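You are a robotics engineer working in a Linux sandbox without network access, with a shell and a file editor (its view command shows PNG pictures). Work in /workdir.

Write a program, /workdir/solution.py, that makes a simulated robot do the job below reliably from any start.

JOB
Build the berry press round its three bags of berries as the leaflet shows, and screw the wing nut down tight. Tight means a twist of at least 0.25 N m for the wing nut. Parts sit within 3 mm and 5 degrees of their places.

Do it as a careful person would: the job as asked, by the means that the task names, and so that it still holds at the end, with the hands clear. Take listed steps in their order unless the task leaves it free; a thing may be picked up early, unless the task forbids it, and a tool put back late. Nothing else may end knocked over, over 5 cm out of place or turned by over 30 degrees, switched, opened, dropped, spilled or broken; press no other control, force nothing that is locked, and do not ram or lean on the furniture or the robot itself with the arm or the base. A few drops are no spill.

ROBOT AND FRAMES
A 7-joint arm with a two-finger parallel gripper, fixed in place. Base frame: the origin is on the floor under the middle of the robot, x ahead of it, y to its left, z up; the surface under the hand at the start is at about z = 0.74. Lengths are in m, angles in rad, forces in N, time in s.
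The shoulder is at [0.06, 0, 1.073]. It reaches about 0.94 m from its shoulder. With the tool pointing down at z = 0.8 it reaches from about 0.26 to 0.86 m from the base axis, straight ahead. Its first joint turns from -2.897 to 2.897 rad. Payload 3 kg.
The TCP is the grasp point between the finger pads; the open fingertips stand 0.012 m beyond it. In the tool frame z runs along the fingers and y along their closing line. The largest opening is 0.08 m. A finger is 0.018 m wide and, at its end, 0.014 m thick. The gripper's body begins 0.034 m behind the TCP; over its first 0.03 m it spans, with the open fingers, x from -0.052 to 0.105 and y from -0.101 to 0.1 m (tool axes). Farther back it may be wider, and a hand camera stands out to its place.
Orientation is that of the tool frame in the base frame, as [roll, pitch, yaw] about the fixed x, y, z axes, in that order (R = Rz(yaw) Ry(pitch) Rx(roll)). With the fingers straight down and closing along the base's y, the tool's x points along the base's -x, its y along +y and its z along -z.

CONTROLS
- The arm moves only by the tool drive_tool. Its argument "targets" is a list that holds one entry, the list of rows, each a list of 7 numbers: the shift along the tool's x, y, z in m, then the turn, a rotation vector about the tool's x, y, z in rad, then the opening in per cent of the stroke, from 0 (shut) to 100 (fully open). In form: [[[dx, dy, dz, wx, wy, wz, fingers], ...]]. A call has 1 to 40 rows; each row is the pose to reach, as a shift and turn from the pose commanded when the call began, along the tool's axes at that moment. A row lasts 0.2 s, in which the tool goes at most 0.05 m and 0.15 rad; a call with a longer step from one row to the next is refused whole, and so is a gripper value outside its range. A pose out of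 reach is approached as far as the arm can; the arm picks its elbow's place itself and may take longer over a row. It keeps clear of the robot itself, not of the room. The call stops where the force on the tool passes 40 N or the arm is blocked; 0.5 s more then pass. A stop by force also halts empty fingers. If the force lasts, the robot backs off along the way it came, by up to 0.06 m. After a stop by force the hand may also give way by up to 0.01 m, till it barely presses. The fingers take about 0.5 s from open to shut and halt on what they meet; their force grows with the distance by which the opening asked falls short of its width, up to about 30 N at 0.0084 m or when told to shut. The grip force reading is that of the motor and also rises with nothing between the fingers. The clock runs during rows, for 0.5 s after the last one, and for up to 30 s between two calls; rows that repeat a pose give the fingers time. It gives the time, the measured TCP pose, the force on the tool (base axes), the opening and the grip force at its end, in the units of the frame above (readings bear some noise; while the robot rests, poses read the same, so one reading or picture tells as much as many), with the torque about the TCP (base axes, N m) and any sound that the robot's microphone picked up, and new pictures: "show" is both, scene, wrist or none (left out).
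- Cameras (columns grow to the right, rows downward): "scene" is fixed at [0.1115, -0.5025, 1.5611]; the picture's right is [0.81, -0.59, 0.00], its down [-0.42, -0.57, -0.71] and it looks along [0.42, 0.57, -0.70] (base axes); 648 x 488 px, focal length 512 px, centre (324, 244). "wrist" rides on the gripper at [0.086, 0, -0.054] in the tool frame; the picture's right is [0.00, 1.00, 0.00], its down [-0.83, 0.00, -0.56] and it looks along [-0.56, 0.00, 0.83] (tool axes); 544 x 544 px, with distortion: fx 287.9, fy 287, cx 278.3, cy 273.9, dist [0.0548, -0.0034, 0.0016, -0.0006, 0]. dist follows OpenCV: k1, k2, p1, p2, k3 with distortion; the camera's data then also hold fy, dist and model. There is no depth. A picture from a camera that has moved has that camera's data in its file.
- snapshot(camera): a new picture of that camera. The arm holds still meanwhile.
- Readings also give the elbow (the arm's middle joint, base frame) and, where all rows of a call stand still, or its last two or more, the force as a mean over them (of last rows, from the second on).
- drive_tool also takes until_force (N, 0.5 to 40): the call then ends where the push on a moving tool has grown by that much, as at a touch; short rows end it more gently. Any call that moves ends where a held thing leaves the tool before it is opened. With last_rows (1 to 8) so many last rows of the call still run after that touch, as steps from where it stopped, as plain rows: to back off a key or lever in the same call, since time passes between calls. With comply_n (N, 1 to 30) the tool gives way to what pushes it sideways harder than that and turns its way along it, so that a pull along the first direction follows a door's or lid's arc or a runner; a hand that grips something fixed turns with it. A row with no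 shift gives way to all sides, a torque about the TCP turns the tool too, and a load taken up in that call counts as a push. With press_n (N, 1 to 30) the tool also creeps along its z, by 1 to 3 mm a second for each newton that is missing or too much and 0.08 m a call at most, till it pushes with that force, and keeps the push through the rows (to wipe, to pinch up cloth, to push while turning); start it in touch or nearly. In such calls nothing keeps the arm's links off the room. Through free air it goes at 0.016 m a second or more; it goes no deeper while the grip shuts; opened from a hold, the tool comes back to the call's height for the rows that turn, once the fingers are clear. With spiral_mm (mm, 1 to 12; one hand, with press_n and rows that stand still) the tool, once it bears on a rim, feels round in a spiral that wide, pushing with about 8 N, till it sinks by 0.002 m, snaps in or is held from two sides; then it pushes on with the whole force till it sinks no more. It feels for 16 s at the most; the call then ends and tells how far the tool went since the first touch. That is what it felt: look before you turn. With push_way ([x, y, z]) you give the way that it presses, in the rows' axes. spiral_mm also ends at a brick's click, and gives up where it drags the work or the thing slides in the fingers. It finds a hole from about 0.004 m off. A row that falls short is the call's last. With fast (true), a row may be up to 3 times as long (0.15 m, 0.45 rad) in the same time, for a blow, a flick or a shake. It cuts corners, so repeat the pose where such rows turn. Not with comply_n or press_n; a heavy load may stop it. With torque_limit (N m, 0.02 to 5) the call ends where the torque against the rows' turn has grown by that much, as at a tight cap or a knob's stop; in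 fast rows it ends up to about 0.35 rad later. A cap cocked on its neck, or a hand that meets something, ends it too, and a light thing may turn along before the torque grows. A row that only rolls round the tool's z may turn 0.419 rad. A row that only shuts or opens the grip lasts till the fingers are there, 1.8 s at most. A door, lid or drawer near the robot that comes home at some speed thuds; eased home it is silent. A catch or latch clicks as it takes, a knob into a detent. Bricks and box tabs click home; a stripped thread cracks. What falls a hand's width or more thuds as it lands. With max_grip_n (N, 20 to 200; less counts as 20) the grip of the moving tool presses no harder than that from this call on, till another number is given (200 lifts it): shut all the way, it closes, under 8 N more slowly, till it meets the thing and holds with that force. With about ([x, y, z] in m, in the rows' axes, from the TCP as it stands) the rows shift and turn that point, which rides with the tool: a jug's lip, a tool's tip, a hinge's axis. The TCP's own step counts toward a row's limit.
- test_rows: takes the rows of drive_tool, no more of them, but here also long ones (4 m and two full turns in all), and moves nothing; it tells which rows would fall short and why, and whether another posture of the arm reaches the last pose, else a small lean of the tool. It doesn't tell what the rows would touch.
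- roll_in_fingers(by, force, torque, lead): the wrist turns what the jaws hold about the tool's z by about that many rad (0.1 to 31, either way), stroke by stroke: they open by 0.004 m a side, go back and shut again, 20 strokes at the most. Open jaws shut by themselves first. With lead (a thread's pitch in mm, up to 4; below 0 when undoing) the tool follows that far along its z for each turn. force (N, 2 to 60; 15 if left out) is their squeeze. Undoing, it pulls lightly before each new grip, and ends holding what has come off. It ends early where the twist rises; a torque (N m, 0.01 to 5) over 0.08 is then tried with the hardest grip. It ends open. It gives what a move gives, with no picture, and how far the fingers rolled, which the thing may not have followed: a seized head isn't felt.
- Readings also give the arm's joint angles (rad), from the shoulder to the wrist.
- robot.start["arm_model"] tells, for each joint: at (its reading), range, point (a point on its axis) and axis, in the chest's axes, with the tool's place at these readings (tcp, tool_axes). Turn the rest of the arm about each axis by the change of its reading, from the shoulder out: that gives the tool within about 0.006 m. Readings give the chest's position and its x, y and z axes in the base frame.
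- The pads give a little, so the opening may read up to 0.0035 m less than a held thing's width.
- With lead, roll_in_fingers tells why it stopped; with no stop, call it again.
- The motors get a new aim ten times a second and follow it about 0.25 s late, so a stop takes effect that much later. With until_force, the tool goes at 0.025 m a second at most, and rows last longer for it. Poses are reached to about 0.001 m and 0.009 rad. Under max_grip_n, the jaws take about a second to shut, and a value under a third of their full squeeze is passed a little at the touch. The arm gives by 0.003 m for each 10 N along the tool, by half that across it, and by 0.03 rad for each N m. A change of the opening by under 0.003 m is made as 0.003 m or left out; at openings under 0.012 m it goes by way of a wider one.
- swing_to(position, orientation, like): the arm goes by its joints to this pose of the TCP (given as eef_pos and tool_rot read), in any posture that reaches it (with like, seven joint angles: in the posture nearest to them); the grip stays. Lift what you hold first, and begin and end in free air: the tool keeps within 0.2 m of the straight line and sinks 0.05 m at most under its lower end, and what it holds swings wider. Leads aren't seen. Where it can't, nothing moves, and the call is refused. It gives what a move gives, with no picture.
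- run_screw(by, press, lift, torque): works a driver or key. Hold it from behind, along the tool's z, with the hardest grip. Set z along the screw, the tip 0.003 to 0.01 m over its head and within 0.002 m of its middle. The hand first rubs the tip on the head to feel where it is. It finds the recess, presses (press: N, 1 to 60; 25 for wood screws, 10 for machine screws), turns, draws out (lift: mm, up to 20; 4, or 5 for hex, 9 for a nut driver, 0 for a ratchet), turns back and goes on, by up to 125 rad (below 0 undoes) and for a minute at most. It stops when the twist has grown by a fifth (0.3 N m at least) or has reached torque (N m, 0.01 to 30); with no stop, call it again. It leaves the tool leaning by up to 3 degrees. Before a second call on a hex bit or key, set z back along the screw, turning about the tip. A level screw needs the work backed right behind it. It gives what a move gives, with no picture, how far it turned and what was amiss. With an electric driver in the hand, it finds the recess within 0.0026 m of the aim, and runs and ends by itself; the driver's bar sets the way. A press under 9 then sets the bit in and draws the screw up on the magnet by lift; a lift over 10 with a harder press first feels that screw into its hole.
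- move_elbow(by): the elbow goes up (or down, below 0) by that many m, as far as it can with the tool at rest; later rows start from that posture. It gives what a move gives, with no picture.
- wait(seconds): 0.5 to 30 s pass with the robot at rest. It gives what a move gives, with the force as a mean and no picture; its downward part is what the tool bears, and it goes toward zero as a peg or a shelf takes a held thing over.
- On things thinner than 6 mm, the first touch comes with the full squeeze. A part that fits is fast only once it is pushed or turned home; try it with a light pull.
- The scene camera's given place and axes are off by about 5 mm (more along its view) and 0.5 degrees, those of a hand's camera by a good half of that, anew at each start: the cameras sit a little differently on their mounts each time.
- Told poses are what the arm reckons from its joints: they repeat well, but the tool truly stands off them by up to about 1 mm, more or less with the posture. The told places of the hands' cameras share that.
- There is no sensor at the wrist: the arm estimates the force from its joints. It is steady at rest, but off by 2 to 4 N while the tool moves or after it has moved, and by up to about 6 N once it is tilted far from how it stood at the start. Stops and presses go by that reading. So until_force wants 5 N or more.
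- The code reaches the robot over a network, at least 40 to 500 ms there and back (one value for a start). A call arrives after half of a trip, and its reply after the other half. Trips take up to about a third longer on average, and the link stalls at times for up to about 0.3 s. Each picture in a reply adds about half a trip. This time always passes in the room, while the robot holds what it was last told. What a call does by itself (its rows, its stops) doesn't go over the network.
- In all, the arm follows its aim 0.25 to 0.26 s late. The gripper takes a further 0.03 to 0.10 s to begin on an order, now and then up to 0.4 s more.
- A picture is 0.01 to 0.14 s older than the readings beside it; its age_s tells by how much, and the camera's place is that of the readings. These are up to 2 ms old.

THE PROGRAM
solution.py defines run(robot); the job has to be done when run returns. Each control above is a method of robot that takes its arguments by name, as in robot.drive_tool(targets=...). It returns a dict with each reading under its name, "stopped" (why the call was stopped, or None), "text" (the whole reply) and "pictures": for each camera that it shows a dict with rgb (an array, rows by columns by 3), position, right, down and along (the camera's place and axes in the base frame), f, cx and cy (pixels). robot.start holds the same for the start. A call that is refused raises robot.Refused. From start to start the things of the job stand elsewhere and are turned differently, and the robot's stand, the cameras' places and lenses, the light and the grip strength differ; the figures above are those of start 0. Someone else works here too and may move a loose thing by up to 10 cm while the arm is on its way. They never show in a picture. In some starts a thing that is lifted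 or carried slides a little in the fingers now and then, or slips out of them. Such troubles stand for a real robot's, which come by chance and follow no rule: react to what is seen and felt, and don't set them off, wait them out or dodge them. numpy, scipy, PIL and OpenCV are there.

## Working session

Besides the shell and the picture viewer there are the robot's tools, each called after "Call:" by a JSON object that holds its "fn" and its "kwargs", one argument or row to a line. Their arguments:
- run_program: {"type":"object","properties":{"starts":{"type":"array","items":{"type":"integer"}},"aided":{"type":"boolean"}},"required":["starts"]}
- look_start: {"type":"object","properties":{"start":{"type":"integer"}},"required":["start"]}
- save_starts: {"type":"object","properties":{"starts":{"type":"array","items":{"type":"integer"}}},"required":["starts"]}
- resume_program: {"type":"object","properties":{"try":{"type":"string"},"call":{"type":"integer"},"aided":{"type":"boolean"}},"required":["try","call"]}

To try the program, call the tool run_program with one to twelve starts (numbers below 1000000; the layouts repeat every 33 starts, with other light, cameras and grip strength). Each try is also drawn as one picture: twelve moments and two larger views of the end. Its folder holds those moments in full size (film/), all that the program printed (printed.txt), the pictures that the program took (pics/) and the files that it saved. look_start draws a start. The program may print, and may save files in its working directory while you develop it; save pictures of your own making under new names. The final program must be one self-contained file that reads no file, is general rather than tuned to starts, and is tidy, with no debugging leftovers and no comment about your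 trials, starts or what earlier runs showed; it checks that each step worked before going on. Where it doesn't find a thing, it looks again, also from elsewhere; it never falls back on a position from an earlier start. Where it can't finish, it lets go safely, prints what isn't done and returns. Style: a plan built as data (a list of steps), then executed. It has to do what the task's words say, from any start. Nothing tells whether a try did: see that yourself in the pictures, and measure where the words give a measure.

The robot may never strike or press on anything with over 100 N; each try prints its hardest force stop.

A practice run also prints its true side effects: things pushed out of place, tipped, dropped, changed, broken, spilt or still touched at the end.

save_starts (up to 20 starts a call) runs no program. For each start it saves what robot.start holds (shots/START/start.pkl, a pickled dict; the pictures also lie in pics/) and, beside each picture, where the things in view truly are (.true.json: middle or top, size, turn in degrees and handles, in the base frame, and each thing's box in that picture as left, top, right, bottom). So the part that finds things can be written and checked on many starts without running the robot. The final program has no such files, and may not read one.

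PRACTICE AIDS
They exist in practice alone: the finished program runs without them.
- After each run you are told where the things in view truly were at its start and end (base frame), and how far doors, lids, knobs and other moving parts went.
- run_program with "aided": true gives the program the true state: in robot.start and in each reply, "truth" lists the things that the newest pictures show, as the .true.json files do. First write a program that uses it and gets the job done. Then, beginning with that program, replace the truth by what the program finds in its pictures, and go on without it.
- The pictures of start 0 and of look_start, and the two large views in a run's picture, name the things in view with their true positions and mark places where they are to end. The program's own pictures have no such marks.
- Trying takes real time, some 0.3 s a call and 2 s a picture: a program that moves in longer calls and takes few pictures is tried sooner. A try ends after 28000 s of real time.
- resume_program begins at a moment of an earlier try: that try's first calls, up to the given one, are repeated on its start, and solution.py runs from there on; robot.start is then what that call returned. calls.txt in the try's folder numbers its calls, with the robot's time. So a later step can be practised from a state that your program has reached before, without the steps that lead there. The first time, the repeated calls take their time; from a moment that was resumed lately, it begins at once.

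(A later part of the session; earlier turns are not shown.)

```bash
cd /workdir && sed -n 280,335p dev/p6_job.py; cat dev/p3_view.py
```

```text
                self.pan = pan
                return
        raise Trouble("the pan is not to be seen")

    def close_look(self, thing, hand):
        """Measures a loose thing from two places over the hand's grip on it; tells whether it is there."""
        part, others = thing.part, self.scenery(thing)
        aside = min((shifted(hand, side * hand[:3, 1] + 0.1 * UP) for side in (-0.045, 0.045)), key=stretch)
        views = [self.look_from(aside), self.look_from(shifted(hand, 0.07 * UP))]
        levels = {round(z, 3) for z in (thing.pose[2, 3], self.ground(thing.pose))}
        found = [triangulate(views, part.shape, pose, others)
                 for z in levels for _, pose in sightings(views[1], part.shape, z, thing.pose[:3, 3], 0.025, others, 2)]
        score, pose = max(found, key=lambda sighting: sighting[0], default=(0.0, None))
        if score < 0.45:
            return False
        if tilt_of(pose) < 3 * DEG:
            z = self.ground(pose) if pose[2, 3] < self.ground(pose) + 3 * MM else pose[2, 3]
            pose, _ = refine(views, part.shape, upright(*pose[:2, 3], z, yaw_of(pose)), others, RESTING)
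        thing.pose = turned_like(pose, thing.pose, part.shape.period)
        return True

    # -------- taking a part

    def next_loose(self, part):
        """The farthest bag first, so that the tray is drawn near only once; else the nearest of its kind."""
        if not any(thing.part is part for thing in self.loose):
            self.survey()
        things = sorted((thing for thing in self.loose if thing.part is part), key=lambda thing: apart(thing.pose, frame(SHOULDER)))
        if not things:
            raise Trouble(f"no {part.shape.name} is to be seen")
        return things[-1 if part is BAGS else 0]

    def choose_grip(self, thing, nearer=np.zeros(3)):
        """The best grip on the thing, if it and its surroundings were shifted by nearer."""
        part = thing.part
        things = [(shape, shifted(pose, nearer)) for shape, pose in self.scenery(thing)]
        hands = [shifted(thing.pose, nearer) @ grip for grip in part.grips]
        best = self.handiest(hands, part.width + part.slack, things, lambda hand: 300 * hand[2, 3])
        return None if best is None else part.grips[best]

    def fetch(self, part):
        thing = self.next_loose(part)
        grip = self.choose_grip(thing)
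        if grip is None:
            self.draw_near(thing)
            thing = self.next_loose(part)
            grip = self.choose_grip(thing)
        self.arm.opening = part.width + part.slack
        for _ in range(4):
            if grip is None:
                break
            expected = thing.pose
            if not self.close_look(thing, expected @ grip):
                self.mirages.append(thing)
                self.loose = []
                raise Trouble(f"the {part.shape.name} is not where it was seen")
# ---------------------------------------------------------------- pictures

PAINTS = {  # by the logarithms of red over green and blue over green
    "red": lambda r, b: (r + b > 0.15) & (b < 0.08),
    "purple": lambda r, b: (r > 0.15) & (b > -0.1),
    "wood": lambda r, b: (r - b > 0.17) & (b < -0.03) & (b > -0.85),
    "brass": lambda r, b: r - b > 0.5,
    "iron": lambda r, b: (abs(r) < 0.25) & (abs(b) < 0.2),
    "slate": lambda r, b: r - b < 0.1,
}


def sample(image, uv):
    uv = np.clip(uv, -9, 9999).astype(np.float32)
    flat = uv.reshape(-1, 2)
    flat = np.vstack([flat, np.zeros((512 - len(flat) % 512, 2), np.float32)]).reshape(-1, 512, 2)
    out = cv2.remap(image, flat, None, cv2.INTER_LINEAR).reshape(flat.shape[0] * 512, -1)[:uv.size // 2]
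    return out.reshape(uv.shape[:-1] + image.shape[2:])


def edge_field(tone, blur):
    """Per pixel, the doubled angle of the colour gradient, scaled to at most 1 by its strength."""
    tone = cv2.GaussianBlur(tone, (0, 0), blur)
    gx, gy = (cv2.Sobel(tone, cv2.CV_32F, *order, scale=blur / 8) for order in ((1, 0), (0, 1)))
    xx, yy, xy = (gx * gx).sum(2), (gy * gy).sum(2), (gx * gy).sum(2)
    return np.dstack([xx - yy, 2 * xy]) / (xx + yy + 0.035 ** 2)[..., None]


def doubled(way):
    """What edge_field shows across an edge that runs this way."""
    x, y = way[..., 0], way[..., 1]
    return np.stack([y * y - x * x, -2 * x * y], -1) / (x * x + y * y + 1e-18)[..., None]


class View:
    """One wrist picture, with the pose of the hand that took it."""

    def __init__(self, picture, hand, mount, gap):
        self.rgb, self.hand, self.mount = picture["rgb"], hand, mount
        self.focal = np.array([picture["f"], picture.get("fy", picture["f"])], float)
        self.centre = np.array([picture["cx"], picture["cy"]], float)
        self.dist = picture.get("dist", [0.0] * 5)
        self.tone = np.log(self.rgb.astype(np.float32) + 20)
        self.free = np.zeros(self.rgb.shape[:2], np.float32)
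        self.free[4:-4, 4:-4] = 1
        half = gap / 2 / MM
        pad = grid((-9.5, 9.5), (half, half + 14.5), (-6, 12.5))
        link = np.vstack([grid((-10, 10), (half + 1, half + 15), (-3,)), grid((-11, 11), (half + 7, half + 29), (-28, -38))])
        body = grid((-10, 19), (-90, 0, 90), (-34, -45))
        for part, side in itertools.product((pad, link, body), (1, -1)):
            corners = self.project(carry(hand, part * [MM, side * MM, MM]))
            cv2.fillConvexPoly(self.free, cv2.convexHull(np.clip(corners, -2000, 2000).astype(np.int32)), 0)
        self.sharp, self.soft = (edge_field(self.tone, blur) * self.free[..., None] for blur in (0.9, 2.2))

    @property
    def eye(self):
        return (self.hand @ self.mount)[:3, 3]

    def project(self, points, mount=None):
        camera = self.hand @ (self.mount if mount is None else mount)
        local = (points - camera[:3, 3]) @ camera[:3, :3]
        depth = np.maximum(local[..., 2], 1e-3)
        x, y = np.clip(local[..., 0] / depth, -2, 2), np.clip(local[..., 1] / depth, -2, 2)
        k1, k2, p1, p2, k3 = self.dist
        r = x * x + y * y
        gain = 1 + r * (k1 + r * (k2 + r * k3))
        return np.stack([x * gain + 2 * p1 * x * y + p2 * (r + 2 * x * x),
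                         y * gain + 2 * p2 * x * y + p1 * (r + 2 * y * y)], -1) * self.focal + self.centre

    def shows(self, points, things):
        """Which points are in the picture and not behind the hand or one of the things."""
        seen = sample(self.free, self.project(points)) > 0.9
        for shape, pose in things:
            back = inverse(pose)
            eye, local = carry(back, self.eye), carry(back, points)
            for solid in shape.solids:
                seen &= ~solid.hides(eye, local, 0.3 * MM)
        return seen

    def edges(self, shape, pose, others):
        edges = shape.edges_from(carry(inverse(pose), self.eye))
        return edges[self.shows(carry(pose, edges[:, :3]), [(shape, pose), *others])]

    def painted(self, shape, pose, others):
        """Whether the picture has the shape's colour where the shape would be."""
        if shape.paint is None:
            return True
        spots = carry(pose, shape.spots + 0.2 * MM * UP)
        spots = spots[self.shows(spots, [(shape, pose), *others])]
        if not len(spots):
            return False
        red, green, blue = sample(self.tone, self.project(spots)).T
        glare = np.minimum(red, blue) > math.log(245)
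        return np.mean(PAINTS[shape.paint](red - green, blue - green) | glare) >= 0.4

    def trace(self, edges, poses):
        uv = self.project(carry(poses, edges[:, :3]))
        return uv, self.project(carry(poses, edges[:, :3] + 1e-4 * edges[:, 3:])) - uv

    def scores(self, edges, poses, field):
        uv, way = self.trace(edges, poses)
        return (sample(field, uv) * doubled(way)).sum(-1).sum(-1) / max(len(edges), 1)

    def snap(self, edges, pose, reach):
        """Moves each edge point across its edge to the nearest strong step in colour."""
        uv, way = self.trace(edges, pose)
        way /= np.linalg.norm(way, axis=1)[:, None] + 1e-12
        normal = way[:, ::-1] * [1, -1]
        offsets = span(reach + 1.5, 0.5)
        across = uv[:, None] + offsets[None, :, None] * normal[:, None]
        profile = sum(sample(self.tone, across + k * way[:, None]) for k in (-1.2, 0, 1.2)) / 3
        slope = np.linalg.norm(profile[:, 4:] + profile[:, 3:-1] - profile[:, 1:-3] - profile[:, :-4], axis=2) / 3
        offsets = offsets[3:-3]
        before, here, after = slope[:, :-2], slope[:, 1:-1], slope[:, 2:]
        merit = np.where((here > before) & (here >= after), np.sqrt(here) * np.exp(-0.5 * (offsets / reach) ** 2), 0)
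        pick = np.arange(len(uv)), merit.argmax(1)
        bend = np.minimum(before[pick] - 2 * here[pick] + after[pick], -1e-9)
        offset = offsets[pick[1]] + 0.25 * np.clip((before[pick] - after[pick]) / bend, -2, 2)
        weight = np.clip((here[pick] - 0.02) / 0.06, 0, 1) * (merit[pick] > 0)
        return uv + offset[:, None] * normal, normal, weight


def descend(misfit, weight, start, sigma, slack):
    """Robust least squares with a prior: the parameters are near 0, by sigma."""
    values = start.copy()
    for _ in range(3):
        error = misfit(values)
        slopes = np.column_stack([(misfit(values + 1e-5 * unit) - error) / 1e-5 for unit in np.eye(len(values))])
        for _ in range(4):
            trust = weight / (1 + (error / slack) ** 2)
            change = -np.linalg.solve(slopes.T @ (slopes * trust[:, None]) + np.diag(sigma ** -2.0),
                                      slopes.T @ (error * trust) + values * sigma ** -2.0)
            values, error = values + change, error + slopes @ change
        if np.abs(change).max() < 1e-3:
            break
    return values


def refine(views, shape, pose, others, sigma, pivot=None, start=None, reaches=(3.0, 2.0, 1.5)):
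    """Fits the shape to the pictures; it may move by about sigma along and round the pivot's axes."""
    pivot = frame(pose[:3, 3]) if pivot is None else pivot
    local = inverse(pivot) @ pose
    values = np.zeros(6) if start is None else start
    for reach in reaches:
        now = pivot @ step_of(values) @ local
        seen = [(view, view.edges(shape, now, others)) for view in views]
        if min(len(edges) for _, edges in seen) < 12:
            return pose, 0.0
        found, normal, weight = map(np.concatenate, zip(*(view.snap(edges, now, reach) for view, edges in seen)))

        def misfit(six):
            moved = pivot @ step_of(six) @ local
            return ((np.vstack([view.project(carry(moved, edges[:, :3])) for view, edges in seen]) - found) * normal).sum(1)

        values = descend(misfit, weight, values, np.array(sigma), reach / 3)
    pose = pivot @ step_of(values) @ local
    return pose, float(np.mean([view.scores(edges, pose, view.sharp) for view, edges in seen]))
```

```bash
cd /workdir && cat dev/p4_find.py dev/p5_arm.py dev/dbg.py; cat tmp/base.py tmp/lg.sh tmp/ov.py
```

```text
# ---------------------------------------------------------------- finding parts

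RESTING = (0.01, 0.01, 1e-5, 1e-5, 1e-5, 0.1)
ROUGHLY_RESTING = (0.01, 0.01, 0.004, 0.004, 0.004, 0.1)
ANYHOW = (0.01, 0.01, 0.01, 0.1, 0.1, 0.1)
SHIFTS = grid(span(7 * MM, MM), span(7 * MM, MM), span(8 * MM, 2 * MM), [0], [0], span(1.5 * DEG, 1.5 * DEG))


def sweep(view, shape, z, around, half, count):
    """The likeliest poses of the shape standing at height z, from its top outline alone."""
    level = z + shape.top[0, 2]
    size = float(np.abs(shape.top[:, :2]).max()) * 1.1
    pitch = max(0.7 * MM, (view.eye[2] - level) / view.focal[0], (half + size) / 260, size / 60)
    axis = span(half + size, pitch)
    places = np.dstack([*np.meshgrid(axis + around[0], axis + around[1]), np.full((len(axis), len(axis)), level)])
    uv = view.project(places)
    field = edge_field(sample(view.tone, uv), 1.0) * (sample(view.free, uv) > 0.99)[..., None]
    yaws = np.arange(0, shape.period, min(1.8 * pitch / size, 7.5 * DEG)) if shape.angular else [0.0]
    reach = round(1.45 * size / pitch)
    maps = []
    for yaw in yaws:
        top = turned(shape.top, [yaw])
        kernel = np.zeros((2 * reach + 1, 2 * reach + 1, 2), np.float32)
        cells = np.round(top[:, :2] / pitch).astype(int) + reach
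        np.add.at(kernel, (cells[:, 1], cells[:, 0]), doubled(top[:, 3:5]) / len(top))
        maps.append(sum(cv2.filter2D(field[..., k], -1, kernel[..., k], borderType=cv2.BORDER_CONSTANT) for k in (0, 1)))
    best, which = np.max(maps, 0), np.argmax(maps, 0)
    peaks = (best == cv2.dilate(best, np.ones((7, 7)))) & (best > 0.12) & (np.abs(places[..., :2] - around[:2]).max(-1) < half)
    cells = np.argwhere(peaks)[np.argsort(-best[peaks])][:count]
    return [upright(*places[i, j, :2], z, yaws[which[i, j]]) for i, j in cells]


def spout_scores(view, pan, others):
    """How well the ribs and the spout fit for each of the turns that leave the sockets alike."""
    poses = [pan @ upright(yaw=angle) for angle in SOCKETS]
    return np.array([view.scores(PAN_MARKS[view.shows(carry(pose, PAN_MARKS[:, :3]), [(PAN, pose), *others])], pose, view.sharp)
                     for pose in poses])


def sightings(view, shape, z, around, half, others, count=6, sigma=RESTING):
    """Scores and poses of what looks like the shape standing at height z, the best first."""
    likely = [pose for pose in sweep(view, shape, z, around, half, 12 * count)
              if clearance(carry(pose, shape.hull[::4]), others) > -6 * MM and view.painted(shape, pose, others)]
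    if shape.angular:
        likely.sort(key=lambda pose: -view.scores(view.edges(shape, pose, []), pose, view.soft + view.sharp))
    found = []
    for pose in likely[:count]:
        if shape.period and not shape.angular:
            poses = pose @ step_of(np.outer(np.arange(0, shape.period, 1.5 * DEG), [0, 0, 0, 0, 0, 1]))
            pose = poses[np.argmax(view.scores(shape.edges, poses, view.sharp + view.soft))]
        pose, score = refine([view], shape, pose, others, sigma)
        if shape is PAN:
            pose, score = track(view, shape, pose, others, SHIFTS, sigma)
            pose, score = refine([view], shape, pose @ upright(yaw=SOCKETS[np.argmax(spout_scores(view, pose, others))]), others, sigma)
        if view.painted(shape, pose, others):
            in_sight = view.shows(carry(pose, shape.top[:, :3]), others).mean()
            found.append((score * min(1.0, in_sight / 0.6), pose))
    return sorted(found, key=lambda sighting: -sighting[0])


def track(view, shape, pose, others, offsets, sigma, pivot=None):
    """Fits a shape that is near the given pose, beginning from the best of a set of offsets."""
    pivot = frame(pose[:3, 3]) if pivot is None else pivot
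    edges = view.edges(shape, pose, others)
    if len(edges) < 12:
        return pose, 0.0
    edges = edges[::max(1, len(edges) // 110)]
    scores = view.scores(edges, pivot @ step_of(offsets) @ inverse(pivot) @ pose, view.soft + view.sharp)
    cost = 0.02 * np.linalg.norm(offsets / np.array(sigma), axis=1)
    fits = [refine([view], shape, pose, others, sigma, pivot, start) for start in (np.zeros(6), offsets[np.argmax(scores - cost)])]
    return fits[1] if fits[1][1] > fits[0][1] + 0.03 else fits[0]


def calibrate(views, poses, mount):
    """The camera's true seat on the hand and the pan's pose, from views of the pan with a fit each."""
    guess = at_height(upright(*np.mean([pose[:3, 3] for pose in poses], 0), yaw_of(poses[-1])), TABLE)
    sigma = np.array([2 * MM] * 3 + [0.003] * 3 + [0.02, 0.02, 1e-6, 0.1])
    values = np.zeros(10)
    for reach in (2.0, 2.0, 1.5, 1.5):
        edges = [view.edges(PAN, pose, []) for view, pose in zip(views, poses)]
        snapped = [view.snap(seen, pose, reach) for view, seen, pose in zip(views, edges, poses)]

        def misfit(x):
            seat, pan = mount @ step_of(x[:6]), guess @ upright(*x[6:])
            return np.concatenate([((view.project(carry(pan, seen[:, :3]), seat) - found) * normal).sum(1)
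                                   for view, seen, (found, normal, _) in zip(views, edges, snapped)])

        for slack in (4.0, reach / 3):
            values = descend(misfit, np.concatenate([weight for *_, weight in snapped]) / 4, values, sigma, slack)
        poses = [guess @ upright(*values[6:])] * len(views)
        for view in views:
            view.mount = mount @ step_of(values[:6])
    return views[0].mount, poses[0]


def triangulate(views, shape, pose, others):
    """Fits a shape, as sighted in the last view, to all views: at any height and a little tilted."""
    middle = carry(pose, shape.top[:, :3].mean(0))
    ray = (views[-1].eye - middle) / np.linalg.norm(views[-1].eye - middle)
    poses = np.array([shifted(pose, ray * nearer) for nearer in span(16 * MM, MM)])
    scores = sum(view.scores(view.edges(shape, pose, others), poses, view.soft + view.sharp) for view in views)
    pose = poses[np.argmax(scores)]
    pivot = frame(carry(pose, shape.top[:, :3].mean(0)))
    return refine(views, shape, pose, others, ANYHOW, pivot, reaches=(4.0, 3.0, 2.0, 1.5))[::-1]


def swung_to_foot(view, pose):
    """Swings a held stave about the pads until its near face ends at the first step in colour down that face."""
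    side = math.copysign(17 * MM, carry(inverse(pose), view.eye)[0])
    swings = span(4 * DEG, 0.1 * DEG)
    poses = view.hand @ step_of(np.outer(swings, [0, 0, 0, 0, 1, 0])) @ inverse(view.hand) @ pose
    uv = view.project(carry(poses, grid([side], span(3 * MM, MM), [2.5 * MM])))
    if uv[0, 0, 1] < uv[-1, 0, 1]:
        poses, uv = poses[::-1], uv[::-1]
    steps = np.linalg.norm(sample(view.tone, uv + [0, 1.5]) - sample(view.tone, uv - [0, 1.5]), axis=2).mean(1)
    first = np.argmax(steps > 0.12)
    return poses[first + np.argmax(steps[first:first + 12])] if first else pose


# ---------------------------------------------------------------- the arm

FULLY_OPEN = 0.08
SHOULDER = np.array([0.06, 0.0, 1.073])
LONGEST_STRETCH = 0.708
EASY_STRETCH = 0.69
TWIST_RANGE = (-104 * DEG, 186 * DEG)
HAND_BODY = np.vstack([grid(span(18, 9), span(100, 6.25), (-34,)), grid((-18, 18), span(100, 10), (-45, -57, -70)),
                       grid((-52, -40, -28), (-16, -8, 0, 8, 16), (-45, -63, -82)), grid((75, 90, 105), (-13, 0, 13), (-52,)),
                       *(grid((x,), (-8, 0, 8), (z,)) for x, z in ((30, -86), (40, -83), (50, -79), (60, -75), (70, -71)))]) * MM


class Trouble(Exception):
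    """Something did not go as planned; the step may be tried again."""


def hand_points(opening):
    half = opening / 2 / MM
    finger = np.vstack([grid((-9, 0, 9), (half, half + 7, half + 14), (12, 3, -6)),
                        grid((-10, 0, 10), (half + 6, half + 13, half + 20), (-18,)), grid((-11, 11), (half + 26,), (-28,))])
    return np.vstack([finger * MM, finger * [MM, -MM, MM], HAND_BODY])


def bearing(hand):
    return math.atan2(hand[1, 3] - SHOULDER[1], hand[0, 3] - SHOULDER[0])


def tilt_and_yaw(hand):
    """Splits the hand's orientation; the yaw is unwrapped into the range of the last joint."""
    back = -hand[:3, 2]
    axis = np.cross(UP, back)
    tilt = axis / (np.linalg.norm(axis) + 1e-12) * math.atan2(np.linalg.norm(axis), back[2])
    yaw = yaw_of(spin(-tilt) @ hand[:3, :3] @ spin([0, math.pi, 0]))
    middle = bearing(hand) + sum(TWIST_RANGE) / 2
    return tilt, middle + wrapped(yaw - middle)


def twist(hand):
    """The turn of the hand against its bearing from the shoulder."""
    return tilt_and_yaw(hand)[1] - bearing(hand)


def stretch(hand):
    """How far the wrist's centre is from the shoulder."""
    along = hand[:3, 2]
    way = SHOULDER - (hand[:3, 3] - 0.207 * along)
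    return math.hypot(np.linalg.norm(way - (way @ along) * along) - 0.088, way @ along)


def reachable(hand):
    return stretch(hand) < LONGEST_STRETCH and TWIST_RANGE[0] < twist(hand) < TWIST_RANGE[1]


def between(start, end, share):
    (tilt0, yaw0), (tilt1, yaw1) = tilt_and_yaw(start), tilt_and_yaw(end)
    level = hand_at(start[:3, 3] + share * (end[:3, 3] - start[:3, 3]), yaw0 + share * (yaw1 - yaw0))
    return frame(level[:3, 3], spin(tilt0 + share * (tilt1 - tilt0)) @ level[:3, :3])


def angle_between(one, other):
    return float(Rotation.from_matrix(one[:3, :3].T @ other[:3, :3]).magnitude())


class Arm:
    def __init__(self, robot):
        self.robot, self.reading = robot, robot.start
        self.aim = self.pose
        self.opening = FULLY_OPEN
        picture = robot.start["pictures"]["wrist"]
        axes = Rotation.from_matrix(np.column_stack([picture[key] for key in ("right", "down", "along")])).as_matrix()
        self.mount = inverse(self.pose) @ frame(picture["position"], axes)

    @property
    def pose(self):
        return frame(self.reading["eef_pos"], Rotation.from_euler("xyz", self.reading["tool_rot"]).as_matrix())

    @property
    def gap(self):
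        return self.reading["finger_gap"]

    def drive(self, poses, **options):
        """Sends poses as rows; tells why the arm stopped short, or None."""
        for first in range(0, len(poses), 40):
            batch = poses[first:first + 40]
            steps = [inverse(self.aim) @ pose for pose in batch]
            rows = [[*map(float, step[:3, 3]), *map(float, Rotation.from_matrix(step[:3, :3]).as_rotvec()),
                     100 * self.opening / FULLY_OPEN] for step in steps]
            try:
                self.reading = self.robot.drive_tool(targets=[rows], **options)
            except self.robot.Refused as refusal:
                raise Trouble(f"a move was refused: {refusal}") from None
            if self.reading["stopped"]:
                self.aim = self.pose
                return self.reading["stopped"]
            self.aim = at_height(batch[-1], self.pose[2, 3]) if "press_n" in options else batch[-1]
        return None

    def settle(self):
        """In free air the hand is where it was told to be: corrects the reckoning of that aim."""
        strayed = np.linalg.norm(self.pose[:3, 3] - self.aim[:3, 3]) > 2 * MM or angle_between(self.pose, self.aim) > 0.025
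        self.aim = between(self.aim, self.pose, 1.0 if strayed else 0.25)

    def move(self, *targets, step=0.045, rest=1, **options):
        """Goes along straight lines through the targets."""
        poses, start = [], self.aim
        for target in targets:
            (tilt0, yaw0), (tilt1, yaw1) = tilt_and_yaw(start), tilt_and_yaw(target)
            count = math.ceil(max(np.linalg.norm(target[:3, 3] - start[:3, 3]) / step,
                                  (np.linalg.norm(tilt1 - tilt0) + abs(yaw1 - yaw0)) / 0.14, 1))
            poses += [between(start, target, (k + 1) / count) for k in range(count)] + [target] * rest
            start = target
        return self.drive(poses, **options)

    def shift(self, by, **options):
        return self.move(shifted(self.aim, by), **options)

    def feel(self, by, force=9.0):
        """Shifts slowly and stops at a touch."""
        start = self.aim
        if self.shift(by, step=2.5 * MM, rest=0, until_force=force):
            self.aim = shifted(start, by * ((self.pose[:3, 3] - start[:3, 3]) @ by) / (by @ by))

    def roll(self, angle, step=0.3, **options):
        count = max(1, math.ceil(abs(angle) / step))
        return self.drive([self.aim @ upright(yaw=angle * (k + 1) / count) for k in range(count)], **options)

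    def jaws(self, opening):
        self.opening = min(opening, FULLY_OPEN)
        self.drive([self.aim] * 2)

    def centre(self, point, target):
        """Brings a point that rides with the hand over the target; a small hop frees the joints from sticking."""
        for _ in range(3):
            error = (target - carry(self.pose, point)) * [1, 1, 0]
            if np.linalg.norm(error) < 0.5 * MM:
                return
            self.move(shifted(self.aim, error + 4 * MM * UP), shifted(self.aim, error), rest=1)

    def contorted(self):
        """Whether the upper arm has rolled so far that the elbow would swing out sideways."""
        return abs(self.reading["joint angles"][2]) > 0.9

    def unwind(self, hand):
        """Swings to the pose with the elbow up."""
        try:
            self.reading = self.robot.swing_to(position=hand[:3, 3].tolist(),
                                               orientation=Rotation.from_matrix(hand[:3, :3]).as_euler("xyz").tolist(),
                                               like=[bearing(hand), 0.2, 0.0, 1.8, 0.0, 1.1, -twist(hand)])
        except self.robot.Refused:
            return
        self.aim = self.pose

    def look(self):
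        return View(self.robot.snapshot(camera="wrist")["pictures"]["wrist"], self.pose, self.mount, self.gap)




# ======== development only
import pickle as _pk, traceback as _tb, time as _tm
_RESUME=None
_STOP=None
_ALL=[]; _LOG=[]; _N=[0]; _JOB=[None]
def _xy(p): return '(%.1f %.1f %.1f y%.1f t%.1f)'%(*(p[:3,3]*1000),yaw_of(p)/DEG,math.acos(min(1,abs(p[2,2])))/DEG)
def _log(*a):
    j=_JOB[0]; _LOG.append('[%d %.0fs] '%(_N[0],j.arm.reading['clock'] if j else 0)+' '.join(str(x) for x in a))
class _Rob:
    def __init__(s,r): s.r=r; s.start=r.start; s.Refused=r.Refused
    def __getattr__(s,k):
        f=getattr(s.r,k)
        def g(**kw):
            o=f(**kw); _N[0]+=1
            snd=[l for l in o['text'].split('\n') if 'sound' in l or 'hear' in l]
            if o['stopped'] or snd or k not in('drive_tool','snapshot'): _log('  stop',{a:b for a,b in kw.items() if a!='targets'},o.get('eef_pos'),'F',o.get('wrist_force'),'T',o.get('wrist_torque'),'gap',o.get('finger_gap'),(o['stopped'] or '')[:220].replace('the force on the tool changed by as much as was asked','touch'),snd or '')
            s.truth=o.get('truth')
            if k!='snapshot':
                a=_JOB[0].arm.aim if _JOB[0] else None; r=kw.get('targets',[[[0]*7]])[0]
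                _ALL.append('%d %.1f %s n%d last%s %s -> %s rpy%s F%s T%s gap %.4f J%s %s'%(_N[0],o['clock'],k,len(r),np.round(np.array(r[-1])*[1000,1000,1000,1/DEG,1/DEG,1/DEG,1],1).tolist(),{a:b for a,b in kw.items() if a!='targets'},np.round(np.array(o['eef_pos'])*1000,1).tolist(),np.round([wrapped(o['tool_rot'][0]-math.pi)/DEG,o['tool_rot'][1]/DEG,wrapped(o['tool_rot'][2]-math.pi)/DEG],1).tolist(),o['wrist_force'],o['wrist_torque'],o['finger_gap'],np.round(o['joint angles'],2).tolist(),(o['stopped'] or '')[:60]+(' SHORT' if 'out of reach' in o['text'] else '')))
            return o
        return g
_V=[]
_look=Arm.look
def _look2(s):
    v=_look(s); j=_JOB[0]; v.n=_N[0]
    T=lambda L:[(t.part.shape.name,t.pose.copy()) for t in L]
    _V.append(dict(n=_N[0],hand=v.hand,mount=v.mount,gap=s.gap,pan=j.pan,table=TABLE,trays=list(j.trays),loose=T(j.loose),built=T(j.built),held=T([j.held] if j.held else []),truth=s.robot.truth))
    return v
Arm.look=_look2
_track=track
def track(view,shape,pose,others,offsets,sigma,pivot=None):
    p,s=_track(view,shape,pose,others,offsets,sigma,pivot)
    pv=frame(pose[:3,3]) if pivot is None else pivot; d=inverse(pv)@p@inverse(pose)@pv
    _log('  track',shape.name,'held' if pivot is not None else '','%.2f'%s,'n',len(view.edges(shape,p,others)),np.round(d[:3,3]*1000,1),np.round(Rotation.from_matrix(d[:3,:3]).as_rotvec()/DEG,1))
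    return p,s
def _wrap(name,after):
    f=getattr(Job,name)
    def g(s,*a,**k):
        r=f(s,*a,**k); after(s,r,*a); return r
    setattr(Job,name,g)
_wrap('take_stock',lambda s,r,*a:_log('stock',r,'pan',_xy(s.pan),'trays',[_xy(t) for t in s.trays],[t.part.shape.name+'(%.0f %.0f %.0f)'%tuple(t.pose[:3,3]*1000) for t in s.loose]))
_tri=triangulate
def triangulate(views,shape,pose,others):
    s,p=_tri(views,shape,pose,others); _log('  tri',shape.name,'%.2f'%s,_xy(p)); return s,p
_wrap('close_look',lambda s,r,t,h:_log('  close',r,t.part.shape.name,_xy(t.pose),'hand',_xy(s.arm.pose)))
_wrap('slide_tray',lambda s,r,t,d:_log('slide',_xy(t),d))
_wrap('find_tray',lambda s,r,t:_log('tray',_xy(r)))
_wrap('find_pan',lambda s,r:_log('!find_pan',_xy(s.pan)))
_wrap('tap_home',lambda s,r,t:_log('tap',r,_xy(t)))
_wrap('holds_twist',lambda s,r:_log('twist',r,s.arm.reading['wrist_torque']))
_wrap('insert',lambda s,r,*a:_log('  in',_xy(inverse(s.pan@r)@s.arm.pose@s.held.pose),'F',s.arm.reading['wrist_force']))
_wrap('watch_held',lambda s,r,v:_log('  held',_xy(s.held.pose)))
_co=carry_out
_print=print
_EV=[]
def print(*a): _log('!!',*a); _EV.append(_LOG[-1][:170])
def carry_out(job,name,action,args):
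    _JOB[0]=job; _log('STEP',name); r=_co(job,name,action,args)
    if action is Job.calibrate: _log('mount',np.round(job.arm.mount[:3,3]*1000,1),'pan',_xy(job.pan))
    return r
_run=run
def run(robot):
    t=_tm.process_time()
    try:
        rob=_Rob(robot)
        if _RESUME:
            st,step,call=_pk.loads(_RESUME); _N[0]=call
            rob.start={**rob.wait(seconds=0.5),'pictures':rob.snapshot(camera='wrist')['pictures']}
            while not PLAN[0][0].startswith(step): PLAN.pop(0)
            init=Job.__init__
            def init2(j,r):
                init(j,r); P={p.shape.name:p for p in PARTS}; T=lambda L:[Thing(P[n],p) for n,p in L]
                j.arm.mount,j.pan,_,j.trays,j.loose,j.built=st['mount'],st['pan'],st['table'],st['trays'],T(st['loose']),T(st['built'])
                j.held=(T(st['held'])+[None])[0]; j.arm.opening=0.0 if j.held else j.arm.gap
                for k,v in st.get('more',{}).items(): setattr(j,k,v)
            Job.__init__=init2
        while _STOP and any(p[0].startswith(_STOP) for p in PLAN): PLAN.pop()
        _run(rob)
    except Exception: _EV.append(_tb.format_exc()[-700:]); _log(_tb.format_exc())
    open('all.txt','w').write('\n'.join(_ALL)+'\n'); open('log.txt','w').write('\n'.join(_LOG)+'\n'); _pk.dump(_V,open('views.pkl','wb'))
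    _print('\n'.join(_EV[-10:])); _print('cpu %.0f'%(_tm.process_time()-t))
exec(open('/workdir/tmp/ov.py').read().split("if __name__")[0])
def xy(p): return '(%.1f %.1f %.1f y%.1f t%.1f)'%(*(p[:3,3]*1000),yaw_of(p)/DEG,math.acos(min(1,abs(p[2,2])))/DEG)
def states(run): return pickle.load(open(glob.glob('/workdir/runs/%s*'%run)[0]+'/views.pkl','rb'))
#!/bin/sh
# lg.sh run from to [all]
d=$(ls -d /workdir/runs/$1*|head -1)
if [ "$4" = all ]; then awk -v a=$2 -v b=$3 '$1>=a&&$1<=b' $d/all.txt | sed 's/drive_tool//; s/, /,/g; s/ {} / /; s/\.0,/,/g; s/ J\[[^]]*\]//' | cut -c1-200
else awk -v a=$2 -v b=$3 '{n=substr($1,2)+0} n>=a&&n<=b' $d/log.txt | sed 's/stopped in row/row/; s/; the commanded.*//; s/  */ /g' | cut -c1-${W:-190}; fi
# ov.py run out n1 n2 ... : overlays of the job's belief on pictures
import sys,glob,pickle,json
sys.path.insert(0,'/workdir')
exec(open('/workdir/final.py').read())
SH={p.shape.name:p.shape for p in PARTS}
def load(run,n):
    d=glob.glob('/workdir/runs/%s*'%run)[0]
    V=pickle.load(open(d+'/views.pkl','rb')); pics=sorted(glob.glob(d+'/pics/*_wrist.png'),key=lambda f:int(f.split('/')[-1].split('_')[0]))
    off=len(pics)-len(V); i=[v['n'] for v in V].index(n); st=V[i]; f=pics[i+off]
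    pic=json.load(open(f[:-3]+'json')); pic['rgb']=cv2.imread(f)[...,::-1].copy()
    return View(pic,st['hand'],st['mount'],st['gap']),st
def things(st):
    T=[]
    if st['pan'] is not None: T=[(PAN,st['pan'])]+[(SH[n],st['pan']@p) for n,p in st['built']]
    return T+[(TRAY,t) for t in st['trays']]+[(SH[n],p) for n,p in st['loose']]+[(SH[n],st['hand']@p) for n,p in st['held']]
def draw(v,T,k=2,col=(0,255,0),im=None,others=None):
    if im is None: im=cv2.resize(v.rgb[...,::-1],None,fx=k,fy=k,interpolation=cv2.INTER_CUBIC)
    for i,(s,p) in enumerate(T):
        e=v.edges(s,p,T[:i]+T[i+1:] if others is None else others)
        for u in v.project(carry(p,e[:,:3])): cv2.circle(im,tuple(np.round((u+.5)*k-.5).astype(int)),1,col,-1)
    return im
def sheet(ims,out,cols=2,scale=1.0):
    while len(ims)%cols: ims.append(ims[0]*0)
    im=np.vstack([np.hstack(ims[i:i+cols]) for i in range(0,len(ims),cols)])
    cv2.imwrite(out,cv2.resize(im,None,fx=scale,fy=scale,interpolation=cv2.INTER_AREA))
if __name__=='__main__':
    ims=[]
    for n in sys.argv[3:]:
        raw=n.endswith('r'); v,st=load(sys.argv[1],int(n.rstrip('r'))); im=draw(v,[] if raw else things(st)); cv2.putText(im,n,(10,40),0,1.3,(255,0,0),3); ims.append(im)
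    sheet(ims,sys.argv[2],2 if len(ims)<5 else 3,0.7 if len(ims)<5 else 0.5)
```

```bash
cd /workdir && grep -n "STEP\|!!\|stock" runs/027_start32/log.txt | tail -32 | cut -c1-330; echo; grep -n "stock\|!!\|washer" runs/027_start21/log.txt | tail -22 | cut -c1-300
```

```text
81:[100 204s] STEP stand stave 2 in its socket
86:[108 218s] !! stand stave 2 in its socket: the stave slipped out of the fingers
97:[124 243s] STEP stand stave 3 in its socket
108:[140 270s] STEP stand stave 4 in its socket
119:[157 297s] STEP stand stave 5 in its socket
130:[176 327s] STEP stand stave 6 in its socket
141:[195 358s] STEP stand stave 7 in its socket
152:[212 387s] STEP stand stave 8 in its socket
163:[229 416s] STEP stand stave 9 in its socket
174:[245 442s] STEP stand stave 10 in its socket
185:[263 471s] STEP push the tray back
186:[263 471s] STEP put the hoop over the staves
197:[280 500s] STEP lay the board on the bags
205:[296 534s] STEP put the block on the board
215:[315 571s] STEP put the washer on the block
216:[315 571s] !! put the washer on the block: the hand cannot get at the washer
217:[321 583s] stock True pan (590.5 189.5 740.0 y-179.4 t0.0) trays ['(556.1 -167.4 740.0 y-2.8 t0.0)', '(589.2 464.3 740.0 y3.2 t0.0)'] ['nut(457 -238 744)', 'washer(864 47 744)']
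218:[321 583s] !! put the washer on the block: the hand cannot get at the washer
219:[327 599s] stock True pan (590.5 189.5 740.0 y-179.4 t0.0) trays ['(556.1 -167.4 740.0 y-2.8 t0.0)', '(588.8 464.0 740.0 y3.0 t0.0)'] ['nut(457 -238 744)', 'washer(865 47 744)']
220:[327 599s] !! put the washer on the block: the hand cannot get at the washer
221:[333 615s] stock True pan (590.5 189.5 740.0 y-179.4 t0.0) trays ['(556.2 -167.5 740.0 y-2.7 t0.0)', '(588.8 464.1 740.0 y3.1 t0.0)'] ['nut(457 -238 744)', 'washer(859 42 752)']
222:[333 615s] !! put the washer on the block: the hand cannot get at the washer
223:[339 630s] stock True pan (590.5 189.5 740.0 y-179.4 t0.0) trays ['(556.2 -167.5 740.0 y-2.7 t0.0)', '(588.6 464.4 740.0 y3.0 t0.0)'] ['nut(457 -238 744)', 'washer(859 43 752)']
224:[339 630s] !! put the washer on the block: the hand cannot get at the washer
225:[345 646s] stock True pan (590.5 189.5 740.0 y-179.4 t0.0) trays ['(556.5 -167.7 740.0 y-2.7 t0.0)', '(588.6 464.4 740.0 y3.0 t0.0)'] ['nut(457 -238 744)', 'washer(865 47 744)']
226:[345 646s] !! put the washer on the block: the hand cannot get at the washer
227:[351 662s] stock True pan (590.5 189.5 740.0 y-179.4 t0.0) trays ['(556.5 -167.8 740.0 y-2.7 t0.0)', '(588.2 464.1 740.0 y2.9 t0.0)'] ['nut(457 -238 744)', 'washer(864 48 744)']
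228:[351 662s] !! put the washer on the block: the hand cannot get at the washer
229:[357 677s] stock True pan (590.5 189.5 740.0 y-179.4 t0.0) trays ['(556.8 -167.5 740.0 y-2.8 t0.0)', '(588.1 464.2 740.0 y2.9 t0.0)'] ['nut(457 -238 744)', 'washer(865 48 744)']
230:[357 677s] !! put the washer on the block: the hand cannot get at the washer
231:[357 677s] STEP let go
232:[358 685s] !! Not done: put the washer on the block; start the wing nut on the spindle; screw the wing nut down tight

9:[6 14s] stock True pan (567.3 153.4 740.0 y-171.8 t0.1) trays ['(559.4 -193.7 740.0 y-13.1 t0.0)', '(589.4 463.1 740.0 y-2.9 t0.0)'] ['stave(592 362 744)', 'stave(595 411 744)', 'stave(509 366 744)', 'stave(515 464 744)', 'stave(514 408 744)', 'stave(598 460 744)', 'stave(603 558 744)', 'stave(600
203:[305 549s] STEP put the washer on the block
204:[305 549s] !! put the washer on the block: the hand cannot get at the washer
205:[311 561s] stock True pan (567.1 151.1 740.0 y-172.0 t0.0) trays ['(556.4 -195.5 740.0 y-12.8 t0.0)', '(587.6 457.8 740.0 y-2.9 t0.0)'] ['nut(449 -248 744)', 'washer(850 77 744)']
206:[311 561s] !! put the washer on the block: the hand cannot get at the washer
207:[317 576s] stock True pan (567.1 151.1 740.0 y-172.0 t0.0) trays ['(559.4 -196.0 740.0 y-12.8 t0.0)', '(587.7 457.9 740.0 y-3.0 t0.0)'] ['nut(449 -248 744)', 'washer(847 78 744)']
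208:[317 576s] !! put the washer on the block: the hand cannot get at the washer
209:[323 592s] stock True pan (567.1 151.1 740.0 y-172.0 t0.0) trays ['(556.4 -195.2 740.0 y-12.9 t0.0)', '(587.7 457.9 740.0 y-3.0 t0.0)'] ['nut(449 -248 744)', 'washer(847 78 744)']
210:[323 592s] !! put the washer on the block: the hand cannot get at the washer
211:[329 607s] stock True pan (567.1 151.1 740.0 y-172.0 t0.0) trays ['(556.4 -195.2 740.0 y-12.8 t0.0)', '(588.0 457.7 740.0 y-2.9 t0.0)'] ['nut(449 -248 744)', 'washer(847 79 744)']
212:[329 607s] !! put the washer on the block: the hand cannot get at the washer
213:[335 622s] stock True pan (567.1 151.1 740.0 y-172.0 t0.0) trays ['(556.6 -195.4 740.0 y-12.9 t0.0)', '(587.9 457.9 740.0 y-2.9 t0.0)'] ['nut(449 -248 744)', 'washer(847 78 744)']
214:[335 622s] !! put the washer on the block: the hand cannot get at the washer
215:[341 638s] stock True pan (567.1 151.1 740.0 y-172.0 t0.0) trays ['(584.6 457.9 740.0 y-3.0 t0.0)', '(556.7 -195.4 740.0 y-12.8 t0.0)'] ['washer(525 -288 744)', 'nut(449 -248 744)']
216:[345 652s]   tri washer 0.88 (527.3 -286.7 751.8 y0.0 t1.0)
217:[345 652s]   tri washer 0.33 (524.7 -291.0 736.5 y-0.0 t1.6)
218:[345 652s]   close True washer (527.3 -286.6 751.8 y-0.0 t0.0) hand (526.4 -288.7 827.1 y-70.1 t0.2)
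219:[352 665s]   track washer held 0.73 n 62 [ 0.7  0.1 -0.6] [-0.  -0.2 -0. ]
224:[359 676s]   track washer  0.85 n 58 [ 0.2  0.3 -0.6] [ 0.4  0.2 -0. ]
266:[519 920s] !! The press is built and the wing nut is tight.
```

```bash
cd /workdir && W=220 tmp/lg.sh 027_start31 262 300; W=220 tmp/lg.sh 027_start32 20 40
```

```text
[265 483s] tri hoop 0.93 (620.4 -95.3 743.7 y0.0 t0.1)
[265 483s] tri hoop 0.46 (607.6 -88.8 740.6 y-0.0 t2.2)
[265 483s] close True hoop (620.3 -95.3 744.0 y-0.0 t0.0) hand (568.7 -46.5 837.6 y-129.9 t0.2)
[272 496s] track hoop held 0.77 n 113 [0.6 0.3 0.3] [-0.6 -0.2 -0.4]
[272 496s] held (1.0 74.6 23.2 y-130.4 t0.7)
[272 496s] track pan 0.74 n 273 [-0.4 0.1 0. ] [-0. 0. 0.]
[274 498s] track pan 0.76 n 217 [ 0. -0. 0.] [-0. 0. 0.1]
[276 500s] stop {'until_force': 9.0} [0.6661, 0.104, 0.903] F [-1.6, -1.2, 0.6] T [0.1, -0.34, -0.06] gap 0.0135 row 10: touch
[276 503s] in (0.8 -0.3 5.7 y0.0 t0.2) F [-1.6, -1.2, 0.6]
[279 507s] track pan 0.66 n 297 [-0.1 0.1 0. ] [-0. 0. -0.1]
[279 507s] track hoop 0.91 n 313 [ 2.8 -2.8 -0.1] [-0. 0.2 0. ]
[279 507s] !! put the hoop over the staves: the hoop does not sit in its place
[279 507s] !! put the hoop over the staves: the hand cannot get at the hoop
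[285 519s] stock False pan (608.2 152.4 740.0 y179.3 t0.0) trays ['(553.8 -143.4 740.0 y3.1 t0.0)', '(591.5 458.4 740.0 y-4.1 t0.0)'] ['block(635 -231 744)', 'board(460 -87 744)', 'nut(465 -223 744)', 'washer(843 25 752)
[23 64s] tri bag 0.74 (688.8 559.0 743.9 y-0.0 t0.2)
[23 64s] tri bag 0.36 (694.6 558.1 737.4 y0.0 t2.6)
[23 64s] close True bag (688.6 559.0 744.0 y-0.0 t0.0) hand (688.5 562.6 884.0 y40.1 t21.1)
[28 72s] stop {} [0.689, 0.5594, 0.9509] F [-1.3, -1.7, 0.6] T [0.38, 0.01, -0.01] gap 0.0 row 4: the held thing left the tool
[28 74s] !! stand bag 1 between the ribs: the bag slipped out of the fingers
[32 79s] tri bag 0.74 (687.3 548.9 744.7 y-0.0 t0.1)
[32 79s] tri bag 0.37 (694.4 547.1 740.9 y0.0 t1.5)
[32 79s] close True bag (687.0 548.9 744.0 y-0.0 t0.0) hand (689.1 558.7 883.4 y39.9 t21.0)
[38 91s] track bag held 0.69 n 128 [ 0.7 0.3 -0.3] [-0. -0. -0.]
[38 91s] held (-24.2 0.4 64.5 y41.9 t21.0)
[38 91s] track pan 0.87 n 614 [0.1 0.2 0. ] [ 0. -0. 0.1]
[40 94s] track pan 0.93 n 505 [-0.3 -0.2 -0. ] [-0. 0. -0.1]
```

```bash
cd /workdir && ls runs/027_start31; grep -h "track hoop  " runs/02[127]_*/log.txt | cut -c1-120; cat runs/027_start31/printed.txt | tail -30 | cut -c1-300; tmp/lg.sh 027_start31 272 280 all
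```

```text
all.txt
calls.txt
film
film.png
log.txt
pics
printed.txt
solution.py
views.pkl
[512 766s]   track hoop  0.95 n 282 [ 0.2  0.5 -0.3] [-0.1  0.   0. ]
[373 924s]   track hoop  0.90 n 317 [ 0.1 -0.5  0. ] [-0.2  0.   0. ]
[310 639s]   track hoop  0.91 n 312 [-0.8  0.3 -0.4] [0.  0.1 0. ]
[273 509s]   track hoop  0.91 n 304 [-0.1  0.3 -0.2] [-0.1  0.1  0. ]
[274 497s]   track hoop  0.91 n 314 [ 0.7 -0.1 -0.4] [-0.   0.1 -0. ]
[261 572s]   track hoop  0.92 n 304 [ 0.6  0.2 -0.4] [0.  0.1 0. ]
[247 426s]   track hoop  0.91 n 318 [ 0.9  0.2 -0. ] [-0.  -0.1 -0. ]
[285 490s]   track hoop  0.92 n 314 [ 0.5 -1.  -0.1] [ 0.1  0.2 -0. ]
[255 531s]   track hoop  0.91 n 312 [-0.1 -0.2 -0.1] [0.1 0.2 0. ]
[273 505s]   track hoop  0.92 n 311 [ 0.3 -0.4 -0.5] [-0.   0.2  0. ]
[273 579s]   track hoop  0.92 n 300 [1.2 0.4 0.1] [-0.1  0.1  0. ]
[430 785s]   track hoop  0.90 n 312 [-0.1 -0.7 -0.3] [-0.5 -0.1  0. ]
[269 478s]   track hoop  0.92 n 314 [-0.3  0.3 -0.5] [0.1 0.2 0. ]
[274 502s]   track hoop  0.92 n 322 [-0.2 -1.8 -0.5] [-0.1  0.   0. ]
[289 547s]   track hoop  0.91 n 291 [-0.4 -1.5  0.2] [ 0.  -0.2 -0. ]
[307 569s]   track hoop  0.91 n 314 [-0.2 -0.1 -0.4] [0.  0.2 0. ]
[314 602s]   track hoop  0.89 n 291 [-0.3  0.  -0.3] [-0.2  0.1  0. ]
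[275 532s]   track hoop  0.92 n 312 [ 0.2 -0.4 -0.3] [-0.2  0.1  0. ]
[294 495s]   track hoop  0.88 n 296 [ 1.3 -0.3 -0.3] [ 0. -0.  0.]
[287 552s]   track hoop  0.88 n 304 [ 0.9 -1.  -0.2] [-0.2  0.1  0. ]
[291 570s]   track hoop  0.85 n 317 [0.7 0.  0.3] [-0.5  0.1 -0. ]
[268 501s]   track hoop  0.92 n 311 [ 0.1  0.3 -0.3] [0.2 0.3 0. ]
[279 507s]   track hoop  0.91 n 313 [ 2.8 -2.8 -0.1] [-0.   0.2  0. ]
[280 500s]   track hoop  0.92 n 292 [ 0.4 -0.4 -0.3] [-0.2  0.1  0. ]
[279 507s] !! put the hoop over the staves: the hoop does not sit in its place
[279 507s] !! put the hoop over the staves: the hand cannot get at the hoop
[301 557s] !! put the hoop over the staves: no hoop is to be seen
[323 636s] !! put the hoop over the staves: no hoop is to be seen
[347 720s] !! put the hoop over the staves: no hoop is to be seen
[369 799s] !! put the hoop over the staves: no hoop is to be seen
[391 878s] !! put the hoop over the staves: no hoop is to be seen
[413 957s] !! put the hoop over the staves: no hoop is to be seen
[414 988s] !! Not done: put the hoop over the staves; lay the board on the bags; put the block on the board; put the washer on the block; start the wing nut on the spindl
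cpu 261
273 498.3  n5 last[-0.3,0.1,54.8,0.6,0.2,0.4,0.0] -> [665.8,104.3,923.3] rpy[0.4,-0.2,49.0] F[-0.3,0.8,-2.8] T[-0.1,-0.3,-0.11] gap 0.0135 
275 500.0  n4 last[0.3,0.4,-0,0,0,0,0.0] -> [665.5,104.3,923.2] rpy[0.4,-0.2,49.0] F[-1.7,-0.4,-1.9] T[0,-0.34,0.03] gap 0.0135 
276 503.1  n10 last[-0.1,0.3,24.4,-0,-0,0,0.0] {'until_force': 9.0} -> [666.1,104,903.0] rpy[0.4,-0.2,49.0] F[-1.6,-1.2,0.6] T[0.1,-0.34,-0.06] gap 0.0135 stopped in row 10: the force on the tool chan
277 504.3  n2 last[0,0,0,0,0,0,33.8] -> [665.6,105.1,902.9] rpy[0.4,-0.2,49.0] F[-0.8,-1.1,-1.1] T[0.15,-0.16,-0.04] gap 0.0267 
278 506.6  n8 last[0.3,-0.9,-85,0,0,0,33.8] -> [665.2,104,987.9] rpy[0.4,-0.2,48.9] F[-0.4,-0.8,-1.6] T[0.14,-0.21,-0.22] gap 0.0267 
280 512.3  n19 last[251.8,-101.7,-102.6,13.5,12.6,-91.6,100.0] -> [575.8,-151.7,1092.5] rpy[0,-16.9,141.4] F[-2,0.1,-0.4] T[0.02,-0.19,0.03] gap 0.0799 
```

```bash
cd /workdir && python tmp/ov.py 027_start31 tmp/o.png 274 279 279r && ls tmp | head -100
```

```text
b2.py
base.py
bench.py
c1.py
c2.py
c3.py
c4.py
c5.py
c6.py
c7.py
cal1.py
com.py
d1.py
d2.py
dump.py
dump2.py
f1.py
f2.py
f3.py
h1.png
h2.png
h4.png
h5.png
h6.png
h7.png
hoop_cs.png
hoop_ds.png
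i1.py
lg.sh
m.png
m1.png
m2.png
mont.py
mount0.npy
mounts.pkl
o.png
ov.py
s1.py
sum.py
t1.py
t2.py
t3.py
x0.npy
x1.npy
x1.py
```

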